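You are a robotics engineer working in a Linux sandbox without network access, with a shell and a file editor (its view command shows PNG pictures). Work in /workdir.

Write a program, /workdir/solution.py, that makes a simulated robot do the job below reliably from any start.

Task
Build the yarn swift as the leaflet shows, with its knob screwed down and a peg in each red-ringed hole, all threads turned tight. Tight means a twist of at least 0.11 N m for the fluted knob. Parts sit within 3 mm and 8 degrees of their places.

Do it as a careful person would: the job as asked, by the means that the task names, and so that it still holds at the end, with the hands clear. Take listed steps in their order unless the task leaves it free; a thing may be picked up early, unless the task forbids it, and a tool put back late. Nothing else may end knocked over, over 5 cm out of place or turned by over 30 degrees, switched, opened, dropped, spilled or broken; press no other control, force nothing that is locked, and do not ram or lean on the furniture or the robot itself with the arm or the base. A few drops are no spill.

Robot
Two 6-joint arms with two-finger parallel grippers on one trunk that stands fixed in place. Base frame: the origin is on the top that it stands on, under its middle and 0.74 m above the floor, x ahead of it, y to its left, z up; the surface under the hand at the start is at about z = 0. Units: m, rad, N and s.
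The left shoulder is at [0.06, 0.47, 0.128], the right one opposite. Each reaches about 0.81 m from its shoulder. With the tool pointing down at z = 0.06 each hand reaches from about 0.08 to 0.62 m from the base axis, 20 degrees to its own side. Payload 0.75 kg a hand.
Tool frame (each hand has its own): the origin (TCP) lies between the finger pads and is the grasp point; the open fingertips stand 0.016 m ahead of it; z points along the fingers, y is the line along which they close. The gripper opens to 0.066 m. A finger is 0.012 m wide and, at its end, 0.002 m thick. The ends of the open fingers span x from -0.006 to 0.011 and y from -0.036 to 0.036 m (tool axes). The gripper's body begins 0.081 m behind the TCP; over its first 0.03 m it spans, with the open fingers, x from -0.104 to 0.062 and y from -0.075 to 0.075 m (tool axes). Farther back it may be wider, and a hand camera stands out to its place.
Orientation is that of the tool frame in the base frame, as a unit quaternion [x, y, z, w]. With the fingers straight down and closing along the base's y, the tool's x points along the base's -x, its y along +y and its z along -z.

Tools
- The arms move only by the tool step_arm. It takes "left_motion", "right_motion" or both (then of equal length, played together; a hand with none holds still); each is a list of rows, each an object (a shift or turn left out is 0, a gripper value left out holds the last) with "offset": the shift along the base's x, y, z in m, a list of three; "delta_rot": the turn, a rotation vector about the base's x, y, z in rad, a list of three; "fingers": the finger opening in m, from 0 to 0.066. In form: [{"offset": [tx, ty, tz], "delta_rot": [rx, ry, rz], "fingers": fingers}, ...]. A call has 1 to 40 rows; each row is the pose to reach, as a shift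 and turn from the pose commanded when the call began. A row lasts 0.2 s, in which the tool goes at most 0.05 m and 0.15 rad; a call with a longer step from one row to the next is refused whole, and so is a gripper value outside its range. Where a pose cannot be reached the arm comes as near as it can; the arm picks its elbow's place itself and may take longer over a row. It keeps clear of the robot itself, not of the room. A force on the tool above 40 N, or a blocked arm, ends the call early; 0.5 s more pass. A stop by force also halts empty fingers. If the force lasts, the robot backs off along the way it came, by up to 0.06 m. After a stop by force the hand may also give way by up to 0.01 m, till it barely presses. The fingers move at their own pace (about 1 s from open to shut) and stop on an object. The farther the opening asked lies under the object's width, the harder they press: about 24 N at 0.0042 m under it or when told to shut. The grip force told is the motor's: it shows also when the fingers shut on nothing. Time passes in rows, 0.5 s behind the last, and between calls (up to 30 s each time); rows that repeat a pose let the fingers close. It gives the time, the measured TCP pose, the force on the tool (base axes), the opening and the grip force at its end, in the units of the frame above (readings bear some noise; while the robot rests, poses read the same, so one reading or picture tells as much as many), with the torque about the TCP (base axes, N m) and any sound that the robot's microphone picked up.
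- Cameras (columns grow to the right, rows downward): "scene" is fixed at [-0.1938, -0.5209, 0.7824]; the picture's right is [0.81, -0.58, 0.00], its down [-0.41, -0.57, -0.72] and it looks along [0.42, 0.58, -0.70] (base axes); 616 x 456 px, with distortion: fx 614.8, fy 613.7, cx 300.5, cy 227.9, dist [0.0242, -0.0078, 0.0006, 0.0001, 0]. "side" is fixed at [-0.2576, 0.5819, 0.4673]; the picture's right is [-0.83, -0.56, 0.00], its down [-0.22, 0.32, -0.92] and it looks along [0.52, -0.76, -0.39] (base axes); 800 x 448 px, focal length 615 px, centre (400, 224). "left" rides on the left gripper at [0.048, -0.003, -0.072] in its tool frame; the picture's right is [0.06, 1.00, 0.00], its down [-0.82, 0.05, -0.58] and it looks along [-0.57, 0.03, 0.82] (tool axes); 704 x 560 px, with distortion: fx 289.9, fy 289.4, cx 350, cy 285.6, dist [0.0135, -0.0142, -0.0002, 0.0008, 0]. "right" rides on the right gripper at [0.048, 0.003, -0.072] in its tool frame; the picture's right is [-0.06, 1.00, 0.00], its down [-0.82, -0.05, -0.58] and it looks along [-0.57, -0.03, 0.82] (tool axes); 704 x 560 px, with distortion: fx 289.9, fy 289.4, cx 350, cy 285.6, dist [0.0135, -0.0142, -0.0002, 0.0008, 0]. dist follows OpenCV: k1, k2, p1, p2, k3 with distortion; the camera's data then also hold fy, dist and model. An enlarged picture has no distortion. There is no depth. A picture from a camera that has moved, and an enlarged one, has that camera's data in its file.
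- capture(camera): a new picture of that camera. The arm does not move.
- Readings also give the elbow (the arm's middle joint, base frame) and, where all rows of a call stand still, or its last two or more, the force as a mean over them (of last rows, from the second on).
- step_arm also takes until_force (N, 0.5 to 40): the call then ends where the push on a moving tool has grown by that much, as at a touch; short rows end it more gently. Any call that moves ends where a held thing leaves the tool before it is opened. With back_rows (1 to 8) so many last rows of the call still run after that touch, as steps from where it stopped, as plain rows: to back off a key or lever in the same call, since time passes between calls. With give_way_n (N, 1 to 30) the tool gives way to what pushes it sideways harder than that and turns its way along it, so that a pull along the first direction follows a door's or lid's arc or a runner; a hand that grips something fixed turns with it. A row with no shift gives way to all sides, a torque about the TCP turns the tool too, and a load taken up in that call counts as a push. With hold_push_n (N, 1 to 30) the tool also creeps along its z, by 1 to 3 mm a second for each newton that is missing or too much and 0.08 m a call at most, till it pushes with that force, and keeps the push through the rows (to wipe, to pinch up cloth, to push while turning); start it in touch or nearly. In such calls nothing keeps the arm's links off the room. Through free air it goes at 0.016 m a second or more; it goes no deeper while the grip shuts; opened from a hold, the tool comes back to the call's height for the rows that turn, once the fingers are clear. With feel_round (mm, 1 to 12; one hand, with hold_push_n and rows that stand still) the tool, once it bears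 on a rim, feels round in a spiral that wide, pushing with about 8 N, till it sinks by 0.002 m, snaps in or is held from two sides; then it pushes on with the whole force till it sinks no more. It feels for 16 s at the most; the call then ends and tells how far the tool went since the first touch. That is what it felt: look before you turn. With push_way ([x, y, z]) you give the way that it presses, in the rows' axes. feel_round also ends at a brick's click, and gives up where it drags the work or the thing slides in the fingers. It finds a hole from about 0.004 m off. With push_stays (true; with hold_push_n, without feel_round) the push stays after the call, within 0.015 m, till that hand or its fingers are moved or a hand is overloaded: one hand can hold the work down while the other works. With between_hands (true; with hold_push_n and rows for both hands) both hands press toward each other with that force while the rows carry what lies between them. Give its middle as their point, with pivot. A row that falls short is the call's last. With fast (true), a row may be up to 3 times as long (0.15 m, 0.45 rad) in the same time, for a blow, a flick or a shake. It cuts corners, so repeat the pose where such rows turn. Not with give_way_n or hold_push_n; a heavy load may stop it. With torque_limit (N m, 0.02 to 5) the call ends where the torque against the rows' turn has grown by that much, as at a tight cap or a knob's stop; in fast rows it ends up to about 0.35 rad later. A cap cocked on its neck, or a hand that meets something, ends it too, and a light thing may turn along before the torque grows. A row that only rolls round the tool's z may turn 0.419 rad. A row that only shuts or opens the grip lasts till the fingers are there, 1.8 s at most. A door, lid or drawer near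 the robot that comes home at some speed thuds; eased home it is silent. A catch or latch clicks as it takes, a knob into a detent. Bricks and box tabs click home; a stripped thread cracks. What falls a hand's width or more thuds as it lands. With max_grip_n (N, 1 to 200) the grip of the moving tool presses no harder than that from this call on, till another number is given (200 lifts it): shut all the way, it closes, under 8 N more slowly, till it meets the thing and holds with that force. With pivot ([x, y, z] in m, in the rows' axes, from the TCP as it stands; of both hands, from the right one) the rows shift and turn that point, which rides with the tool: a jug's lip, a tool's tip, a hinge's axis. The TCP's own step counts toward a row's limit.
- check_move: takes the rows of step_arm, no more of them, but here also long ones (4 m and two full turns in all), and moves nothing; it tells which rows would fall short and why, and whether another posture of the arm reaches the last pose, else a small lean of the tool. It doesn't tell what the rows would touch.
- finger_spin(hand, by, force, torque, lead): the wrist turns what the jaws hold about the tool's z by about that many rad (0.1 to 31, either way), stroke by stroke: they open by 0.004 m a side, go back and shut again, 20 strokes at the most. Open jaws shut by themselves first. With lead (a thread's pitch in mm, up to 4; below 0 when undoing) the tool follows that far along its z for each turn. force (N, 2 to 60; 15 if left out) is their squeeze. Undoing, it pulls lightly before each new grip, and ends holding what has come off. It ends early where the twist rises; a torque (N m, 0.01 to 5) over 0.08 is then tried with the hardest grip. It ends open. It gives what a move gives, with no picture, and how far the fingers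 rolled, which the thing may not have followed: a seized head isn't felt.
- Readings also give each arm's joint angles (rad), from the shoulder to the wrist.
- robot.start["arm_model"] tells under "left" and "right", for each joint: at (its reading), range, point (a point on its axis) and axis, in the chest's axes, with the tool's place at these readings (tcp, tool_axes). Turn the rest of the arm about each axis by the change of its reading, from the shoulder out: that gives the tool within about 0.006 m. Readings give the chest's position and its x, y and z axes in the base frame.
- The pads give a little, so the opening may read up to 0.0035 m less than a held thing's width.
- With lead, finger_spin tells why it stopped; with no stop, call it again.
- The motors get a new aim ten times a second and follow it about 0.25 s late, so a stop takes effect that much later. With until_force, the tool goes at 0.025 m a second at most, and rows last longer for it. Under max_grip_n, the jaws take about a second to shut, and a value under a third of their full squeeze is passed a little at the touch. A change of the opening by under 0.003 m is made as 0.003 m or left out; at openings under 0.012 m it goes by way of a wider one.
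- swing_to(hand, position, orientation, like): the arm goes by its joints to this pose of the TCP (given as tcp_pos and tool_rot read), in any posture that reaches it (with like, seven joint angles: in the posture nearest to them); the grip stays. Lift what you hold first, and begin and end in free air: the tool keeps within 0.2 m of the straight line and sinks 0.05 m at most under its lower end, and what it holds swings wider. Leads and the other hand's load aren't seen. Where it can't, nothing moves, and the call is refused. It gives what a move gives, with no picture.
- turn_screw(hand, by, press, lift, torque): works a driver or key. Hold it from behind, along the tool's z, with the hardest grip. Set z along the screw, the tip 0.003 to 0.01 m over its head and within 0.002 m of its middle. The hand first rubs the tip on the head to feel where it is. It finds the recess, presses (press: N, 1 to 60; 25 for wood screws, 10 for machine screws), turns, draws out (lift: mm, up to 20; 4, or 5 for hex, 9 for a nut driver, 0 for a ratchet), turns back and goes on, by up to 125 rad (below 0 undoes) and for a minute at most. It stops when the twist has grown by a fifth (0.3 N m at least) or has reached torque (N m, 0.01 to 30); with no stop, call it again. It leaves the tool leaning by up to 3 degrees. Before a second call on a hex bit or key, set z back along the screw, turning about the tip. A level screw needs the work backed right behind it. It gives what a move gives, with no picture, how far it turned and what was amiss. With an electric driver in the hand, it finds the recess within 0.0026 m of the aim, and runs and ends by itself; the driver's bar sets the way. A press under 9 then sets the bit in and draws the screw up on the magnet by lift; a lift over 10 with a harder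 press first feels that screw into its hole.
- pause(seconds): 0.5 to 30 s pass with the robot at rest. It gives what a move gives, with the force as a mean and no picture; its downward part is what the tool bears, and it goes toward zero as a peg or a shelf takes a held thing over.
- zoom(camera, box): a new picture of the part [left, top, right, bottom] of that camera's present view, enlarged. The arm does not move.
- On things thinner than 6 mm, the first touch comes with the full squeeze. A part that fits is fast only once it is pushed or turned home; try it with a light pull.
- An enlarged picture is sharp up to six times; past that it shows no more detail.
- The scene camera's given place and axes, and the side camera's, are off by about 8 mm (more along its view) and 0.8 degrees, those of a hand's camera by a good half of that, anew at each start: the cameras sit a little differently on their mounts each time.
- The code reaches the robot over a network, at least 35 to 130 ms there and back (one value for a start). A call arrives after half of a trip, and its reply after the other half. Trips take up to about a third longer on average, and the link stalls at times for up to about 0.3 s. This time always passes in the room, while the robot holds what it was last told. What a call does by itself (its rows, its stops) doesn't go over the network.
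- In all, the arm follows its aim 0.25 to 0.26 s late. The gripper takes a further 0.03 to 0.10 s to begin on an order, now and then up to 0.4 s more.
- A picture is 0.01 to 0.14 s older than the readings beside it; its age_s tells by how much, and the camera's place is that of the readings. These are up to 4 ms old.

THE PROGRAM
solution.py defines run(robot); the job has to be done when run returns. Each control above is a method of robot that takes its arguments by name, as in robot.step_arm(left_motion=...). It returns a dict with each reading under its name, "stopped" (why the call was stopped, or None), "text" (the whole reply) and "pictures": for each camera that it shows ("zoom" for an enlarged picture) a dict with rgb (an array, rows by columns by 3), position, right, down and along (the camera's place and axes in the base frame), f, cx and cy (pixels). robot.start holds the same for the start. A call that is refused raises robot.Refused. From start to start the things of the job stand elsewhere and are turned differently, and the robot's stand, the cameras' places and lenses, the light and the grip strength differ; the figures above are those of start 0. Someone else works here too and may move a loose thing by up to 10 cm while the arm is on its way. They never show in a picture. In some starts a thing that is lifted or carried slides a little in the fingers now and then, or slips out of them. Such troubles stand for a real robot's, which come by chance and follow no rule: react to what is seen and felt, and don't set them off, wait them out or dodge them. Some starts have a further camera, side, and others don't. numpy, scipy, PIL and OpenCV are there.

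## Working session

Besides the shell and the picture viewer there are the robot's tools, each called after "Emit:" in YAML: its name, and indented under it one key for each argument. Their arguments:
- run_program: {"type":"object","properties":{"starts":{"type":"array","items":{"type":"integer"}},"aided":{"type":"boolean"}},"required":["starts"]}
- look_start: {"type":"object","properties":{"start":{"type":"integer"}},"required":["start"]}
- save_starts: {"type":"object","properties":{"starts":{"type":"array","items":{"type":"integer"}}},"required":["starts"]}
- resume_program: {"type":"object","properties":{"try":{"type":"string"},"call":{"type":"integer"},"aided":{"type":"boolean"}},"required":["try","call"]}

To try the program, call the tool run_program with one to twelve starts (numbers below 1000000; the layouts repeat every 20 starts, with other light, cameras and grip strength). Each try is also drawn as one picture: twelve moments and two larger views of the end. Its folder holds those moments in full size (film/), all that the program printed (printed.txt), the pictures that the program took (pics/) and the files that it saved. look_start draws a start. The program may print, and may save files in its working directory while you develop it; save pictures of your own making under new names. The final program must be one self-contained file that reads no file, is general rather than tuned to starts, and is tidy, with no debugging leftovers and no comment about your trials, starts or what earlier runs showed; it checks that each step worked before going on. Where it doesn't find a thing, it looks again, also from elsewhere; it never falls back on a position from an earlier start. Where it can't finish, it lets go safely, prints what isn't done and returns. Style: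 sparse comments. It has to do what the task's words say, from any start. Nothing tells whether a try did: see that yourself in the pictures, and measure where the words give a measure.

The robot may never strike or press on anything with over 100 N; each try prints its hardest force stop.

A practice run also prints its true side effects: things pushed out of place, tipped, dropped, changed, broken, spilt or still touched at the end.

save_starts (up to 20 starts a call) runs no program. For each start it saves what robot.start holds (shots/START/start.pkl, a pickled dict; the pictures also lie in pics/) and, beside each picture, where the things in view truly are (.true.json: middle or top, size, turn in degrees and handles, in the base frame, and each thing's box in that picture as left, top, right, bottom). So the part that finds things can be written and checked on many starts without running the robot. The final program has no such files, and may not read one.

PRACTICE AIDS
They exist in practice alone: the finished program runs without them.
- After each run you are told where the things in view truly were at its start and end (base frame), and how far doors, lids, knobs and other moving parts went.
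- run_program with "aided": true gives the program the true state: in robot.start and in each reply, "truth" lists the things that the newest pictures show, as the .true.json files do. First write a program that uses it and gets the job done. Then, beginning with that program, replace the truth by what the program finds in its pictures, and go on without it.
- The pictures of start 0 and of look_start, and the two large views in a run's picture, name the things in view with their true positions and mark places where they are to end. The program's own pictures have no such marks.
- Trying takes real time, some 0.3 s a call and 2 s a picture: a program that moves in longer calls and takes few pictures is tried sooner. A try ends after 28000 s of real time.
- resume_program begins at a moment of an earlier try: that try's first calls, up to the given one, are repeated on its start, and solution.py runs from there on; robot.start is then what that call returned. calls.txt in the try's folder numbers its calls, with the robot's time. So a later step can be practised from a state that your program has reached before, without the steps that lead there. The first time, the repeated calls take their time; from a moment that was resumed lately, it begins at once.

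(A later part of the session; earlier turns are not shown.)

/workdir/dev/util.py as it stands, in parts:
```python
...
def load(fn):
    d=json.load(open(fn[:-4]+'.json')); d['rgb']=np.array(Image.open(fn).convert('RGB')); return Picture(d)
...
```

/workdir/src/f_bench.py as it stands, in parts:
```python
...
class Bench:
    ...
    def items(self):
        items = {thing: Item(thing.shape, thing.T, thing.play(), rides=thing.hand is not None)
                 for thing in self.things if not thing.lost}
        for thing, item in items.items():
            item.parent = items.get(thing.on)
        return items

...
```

View /tmp/m.png

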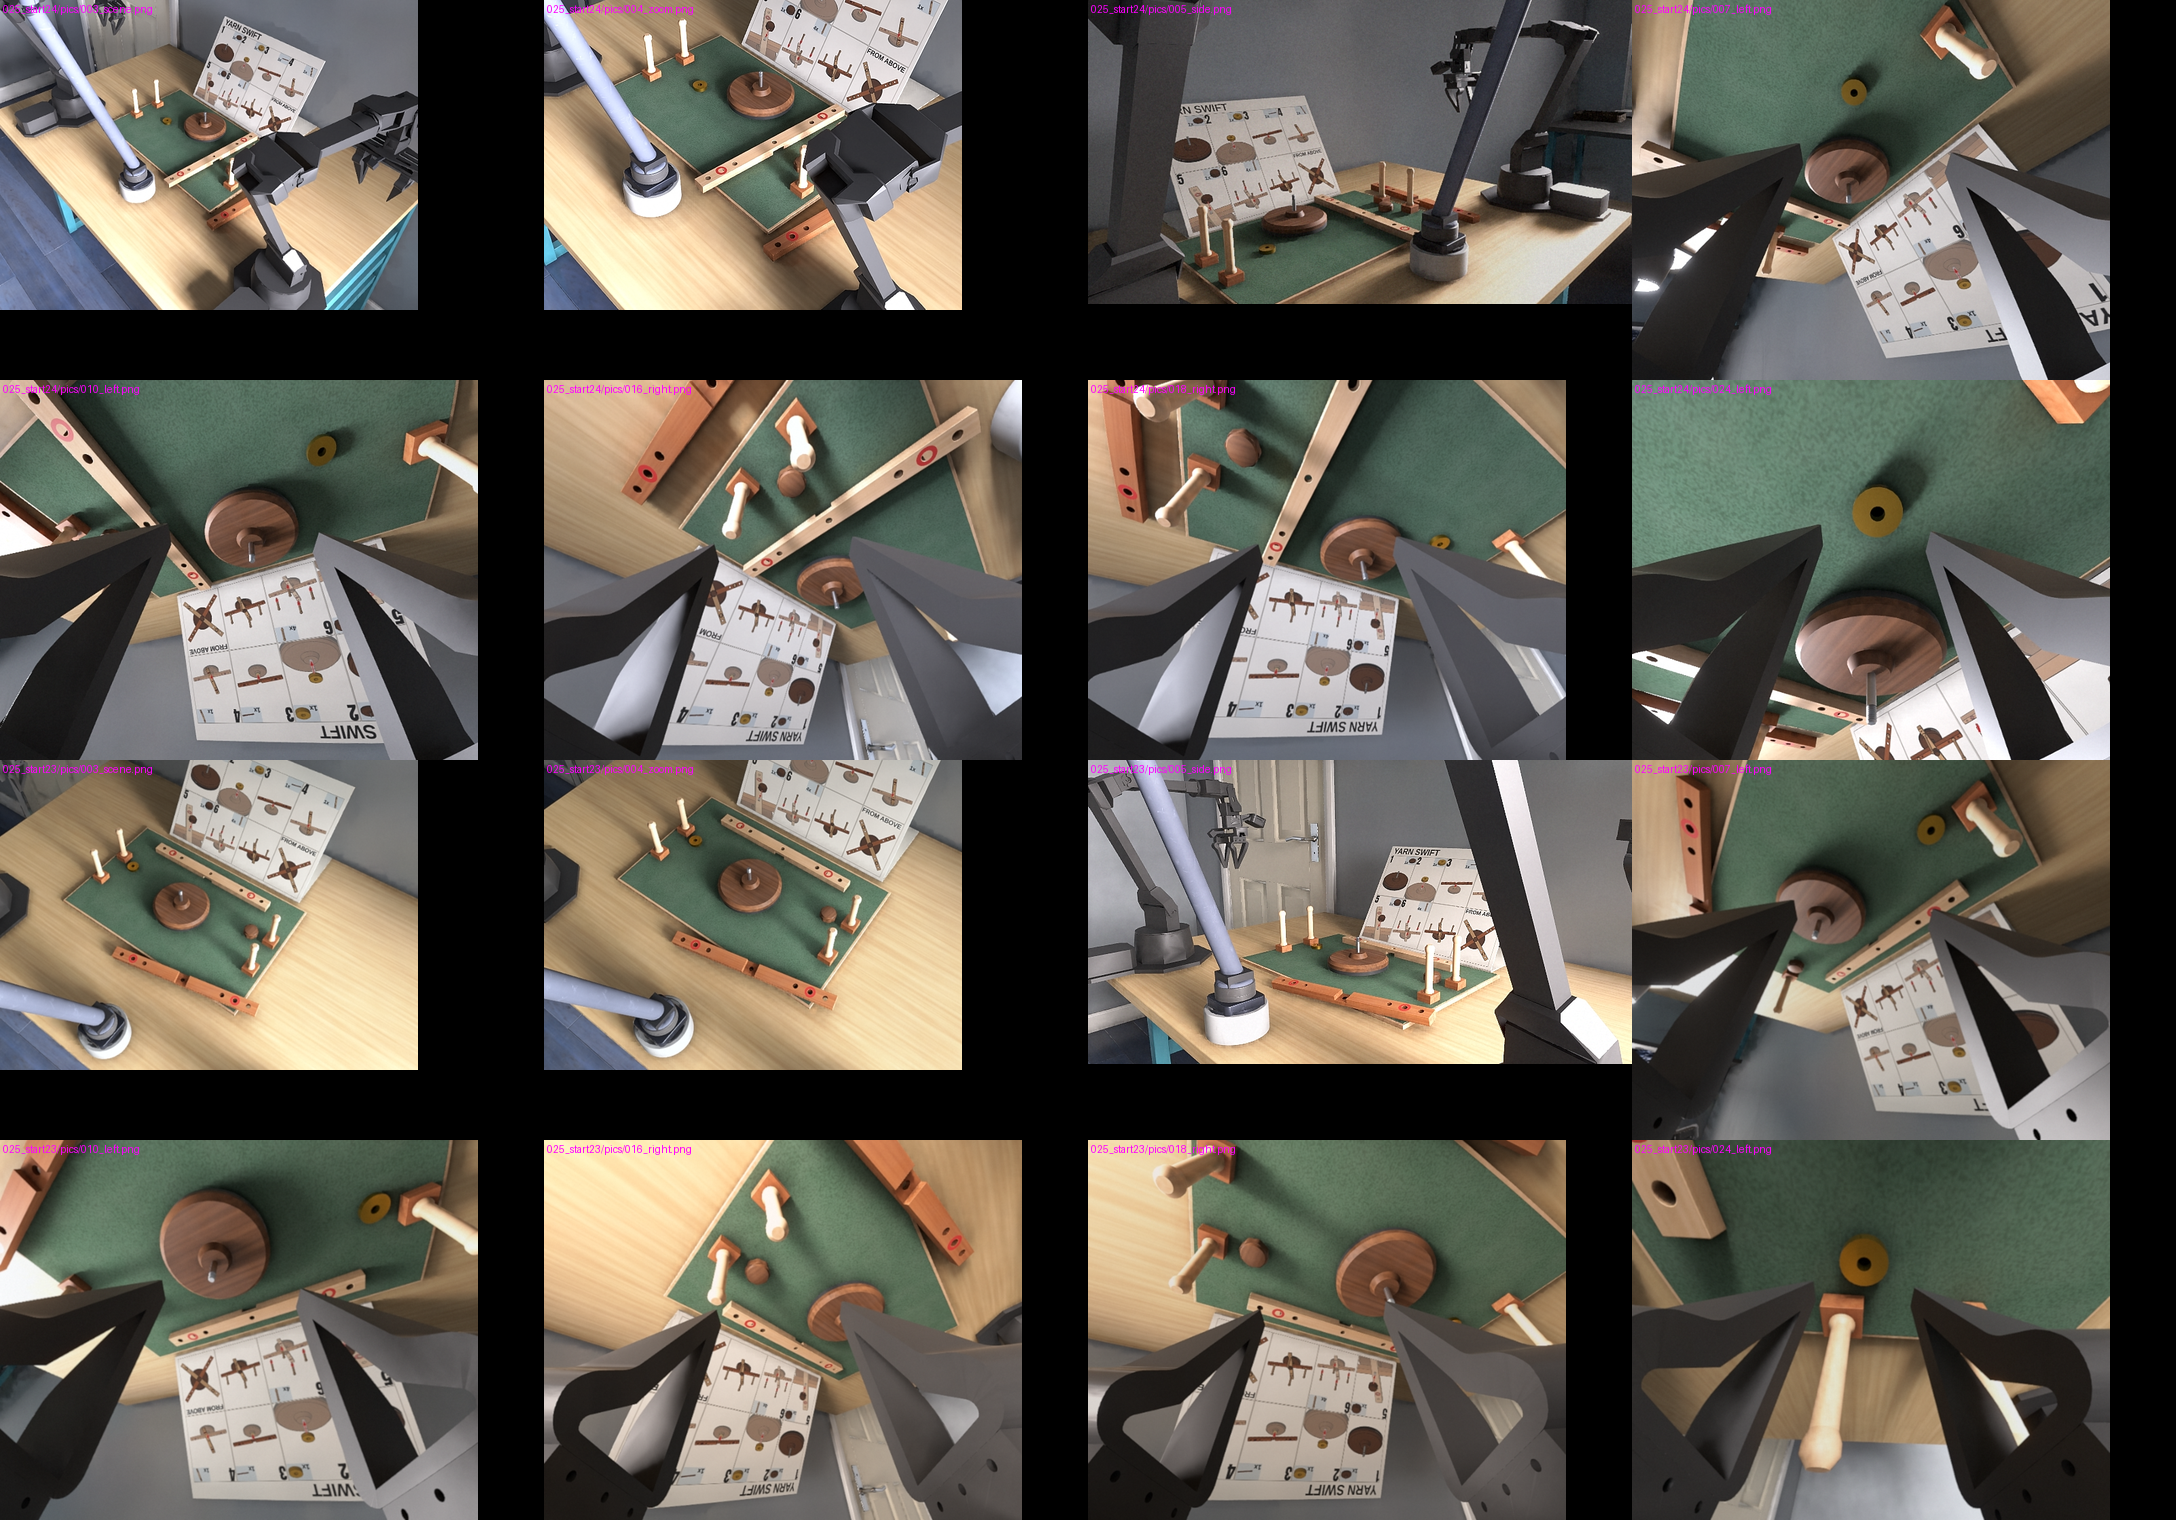

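```bash
cd /workdir && python -c "
import pickle,numpy as np
np.set_printoptions(precision=2,suppress=True,linewidth=200)
rows=pickle.load(open('/tmp/rows.pkl','rb'))
for k,v in rows.items():
  for cams in (('scene',),('side',),('left','right')):
    c=np.array([x[2] for x in v if x[1] in cams]); R,G,B=c.T
    h=np.degrees(np.arctan2(3**.5*(G-B),2*R-G-B)); s=(c.max(1)-c.min(1))/c.max(1)
    print(k.ljust(10),cams[0].ljust(6),len(c),'hue',np.percentile(h,[0,5,50,95,100]).round(),'sat',np.percentile(s,[0,5,50,100]),'G/R',np.percentile(G/R,[0,5,50,95,100]))
print([(x[0],x[1],x[2].round()) for x in rows['washer'] if x[0]%20==0])
"
```

```text
board      scene  40 hue [ 69.  91. 119. 139. 141.] sat [0.17 0.18 0.21 0.28] G/R [1.04 1.14 1.23 1.29 1.31]
board      side   40 hue [ 33.  84. 111. 142. 157.] sat [0.08 0.15 0.21 0.3 ] G/R [0.96 1.12 1.2  1.33 1.43]
board      left   71 hue [ 50.  79. 115. 142. 159.] sat [0.16 0.18 0.21 0.3 ] G/R [0.95 1.09 1.22 1.29 1.42]
base       scene  40 hue [11. 16. 19. 22. 25.] sat [0.22 0.25 0.48 0.6 ] G/R [0.6  0.63 0.68 0.81 0.86]
base       side   39 hue [ 1.  8. 20. 22. 23.] sat [0.11 0.18 0.44 0.56] G/R [0.63 0.64 0.71 0.86 0.9 ]
base       left   56 hue [14. 17. 19. 21. 23.] sat [0.34 0.41 0.49 0.62] G/R [0.6  0.63 0.67 0.73 0.77]
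washer     scene  39 hue [35. 35. 41. 45. 51.] sat [0.44 0.64 0.73 0.79] G/R [0.66 0.67 0.75 0.82 0.93]
washer     side   35 hue [32. 35. 40. 50. 70.] sat [0.28 0.41 0.57 0.76] G/R [0.64 0.7  0.8  0.92 1.08]
washer     left   40 hue [34. 35. 40. 43. 46.] sat [0.7  0.73 0.8  0.85] G/R [0.63 0.64 0.73 0.78 0.82]
brown bar  scene  39 hue [16. 18. 19. 22. 23.] sat [0.31 0.43 0.6  0.67] G/R [0.55 0.56 0.61 0.69 0.82]
brown bar  side   35 hue [ 5. 15. 19. 21. 24.] sat [0.07 0.19 0.57 0.64] G/R [0.56 0.57 0.62 0.87 0.94]
brown bar  left   21 hue [17. 18. 19. 21. 22.] sat [0.55 0.58 0.62 0.65] G/R [0.56 0.56 0.59 0.63 0.64]
pale bar   scene  40 hue [-5. 25. 28. 41. 51.] sat [0.09 0.22 0.36 0.49] G/R [0.72 0.75 0.81 0.92 0.96]
pale bar   side   38 hue [22. 23. 28. 34. 40.] sat [0.19 0.25 0.36 0.43] G/R [0.75 0.76 0.82 0.89 0.93]
pale bar   left   53 hue [21. 25. 29. 31. 59.] sat [0.16 0.31 0.38 0.45] G/R [0.75 0.77 0.8  0.84 1.  ]
knob       scene  38 hue [ 9. 17. 20. 23. 27.] sat [0.18 0.25 0.5  0.59] G/R [0.6  0.62 0.68 0.84 0.86]
knob       side   36 hue [11. 15. 20. 29. 41.] sat [0.17 0.21 0.41 0.56] G/R [0.64 0.65 0.76 0.87 0.91]
knob       left   57 hue [11. 16. 19. 22. 22.] sat [0.28 0.35 0.49 0.64] G/R [0.59 0.61 0.67 0.76 0.8 ]
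peg        scene  158 hue [ 23.  26.  37.  59. 108.] sat [0.01 0.03 0.25 0.56] G/R [0.68 0.7  0.9  1.   1.03]
peg        side   153 hue [-173.   24.   30.   80.  178.] sat [0.   0.01 0.33 0.63] G/R [0.62 0.68 0.84 1.03 1.08]
peg        left   132 hue [-180.  -81.   31.   83.  141.] sat [0.   0.   0.22 0.56] G/R [0.68 0.71 0.93 1.01 1.06]
[(0, 'scene', array([122.,  94.,  33.], dtype=float32)), (0, 'side', array([245., 210., 108.], dtype=float32)), (0, 'left', array([96., 74., 22.], dtype=float32)), (40, 'scene', array([149., 109.,  40.], dtype=float32)), (40, 'side', array([165., 127.,  52.], dtype=float32)), (40, 'left', array([117.,  85.,  25.], dtype=float32))]
```

```bash
cd /workdir && python - <<'EOF'
import re,glob,collections
for f in sorted(glob.glob('runs/025_*/looks.txt')):
    n=0; low=collections.defaultdict(list)
    for l in open(f):
        n+=1
        for m in re.finditer(r'([*^]*)(\w+):([\d.]+)/(\d+)',l):
            if float(m[3])<0.3 and int(m[4])>40: low[m[1]+m[2]].append('%s:%s/%s'%(l.split()[0][4:],m[3],m[4]))
    print(f,n,{k:(len(v),v[:4]) for k,v in low.items()})
EOF
head -8 runs/025_start21/looks.txt
```

```text
runs/025_start20/looks.txt 120 {}
runs/025_start21/looks.txt 124 {'bro': (1, ['38:0.12/110'])}
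runs/025_start23/looks.txt 73 {}
runs/025_start24/looks.txt 26 {}
runs/025_start27/looks.txt 105 {}
runs/025_start28/looks.txt 139 {'bro': (12, ['56:0.10/143', '60:0.08/177', '61:0.06/177', '62:0.03/60']), 'pal': (40, ['56:0.01/236', '73:0.16/116', '74:0.12/125', '75:0.04/102']), '*pal': (4, ['60:0.12/102', '61:0.09/103', '112:0.13/66', '113:0.10/66']), '*bro': (1, ['72:0.11/104']), 'peg': (26, ['73:0.08/56', '79:0.00/43', '81:0.07/45', '83:0.07/44']), 'bas': (3, ['137:0.23/68', '138:0.23/68', '139:0.23/68'])}
look1 @7 l d=3.2mm 6.4deg boa:0.96/135 bas:0.90/184 was:0.95/38 bro:0.90/160 pal:0.97/198 kno:0.75/32 peg:0.82/58 peg:0.76/45
look2 @9 l d=1.4mm 0.3deg boa:0.98/162 bas:0.89/269 was:0.96/37 bro:0.77/75 pal:0.94/189 peg:0.84/49
look3 @13 r d=4.6mm 2.7deg boa:0.94/125 bas:0.76/127 bro:0.85/127 pal:0.90/187 kno:0.65/51 peg:0.81/54 peg:0.75/63
look4 @15 r d=1.7mm 0.3deg boa:0.95/145 bas:0.83/231 bro:0.81/141 pal:0.93/171 kno:0.70/49 peg:0.68/34 peg:0.72/60
look5 @19 l d=1.2mm 0.4deg boa:0.89/78 *was:0.96/80 bro:1.00/16 pal:0.95/41 peg:0.79/85
look6 @21 l d=0.2mm 0.1deg boa:0.90/68 *was:0.93/94 pal:1.00/18 peg:0.81/53
look7 @26 l d=0.4mm 0.1deg boa:0.91/36 *^was:0.95/81 pal:1.00/26 peg:0.80/41
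look8 @29 l d=0.7mm 0.4deg boa:0.98/99 *bas:0.91/263 ^was:1.00/81 bro:0.88/108 pal:0.96/88 kno:0.84/49 peg:0.84/56
```

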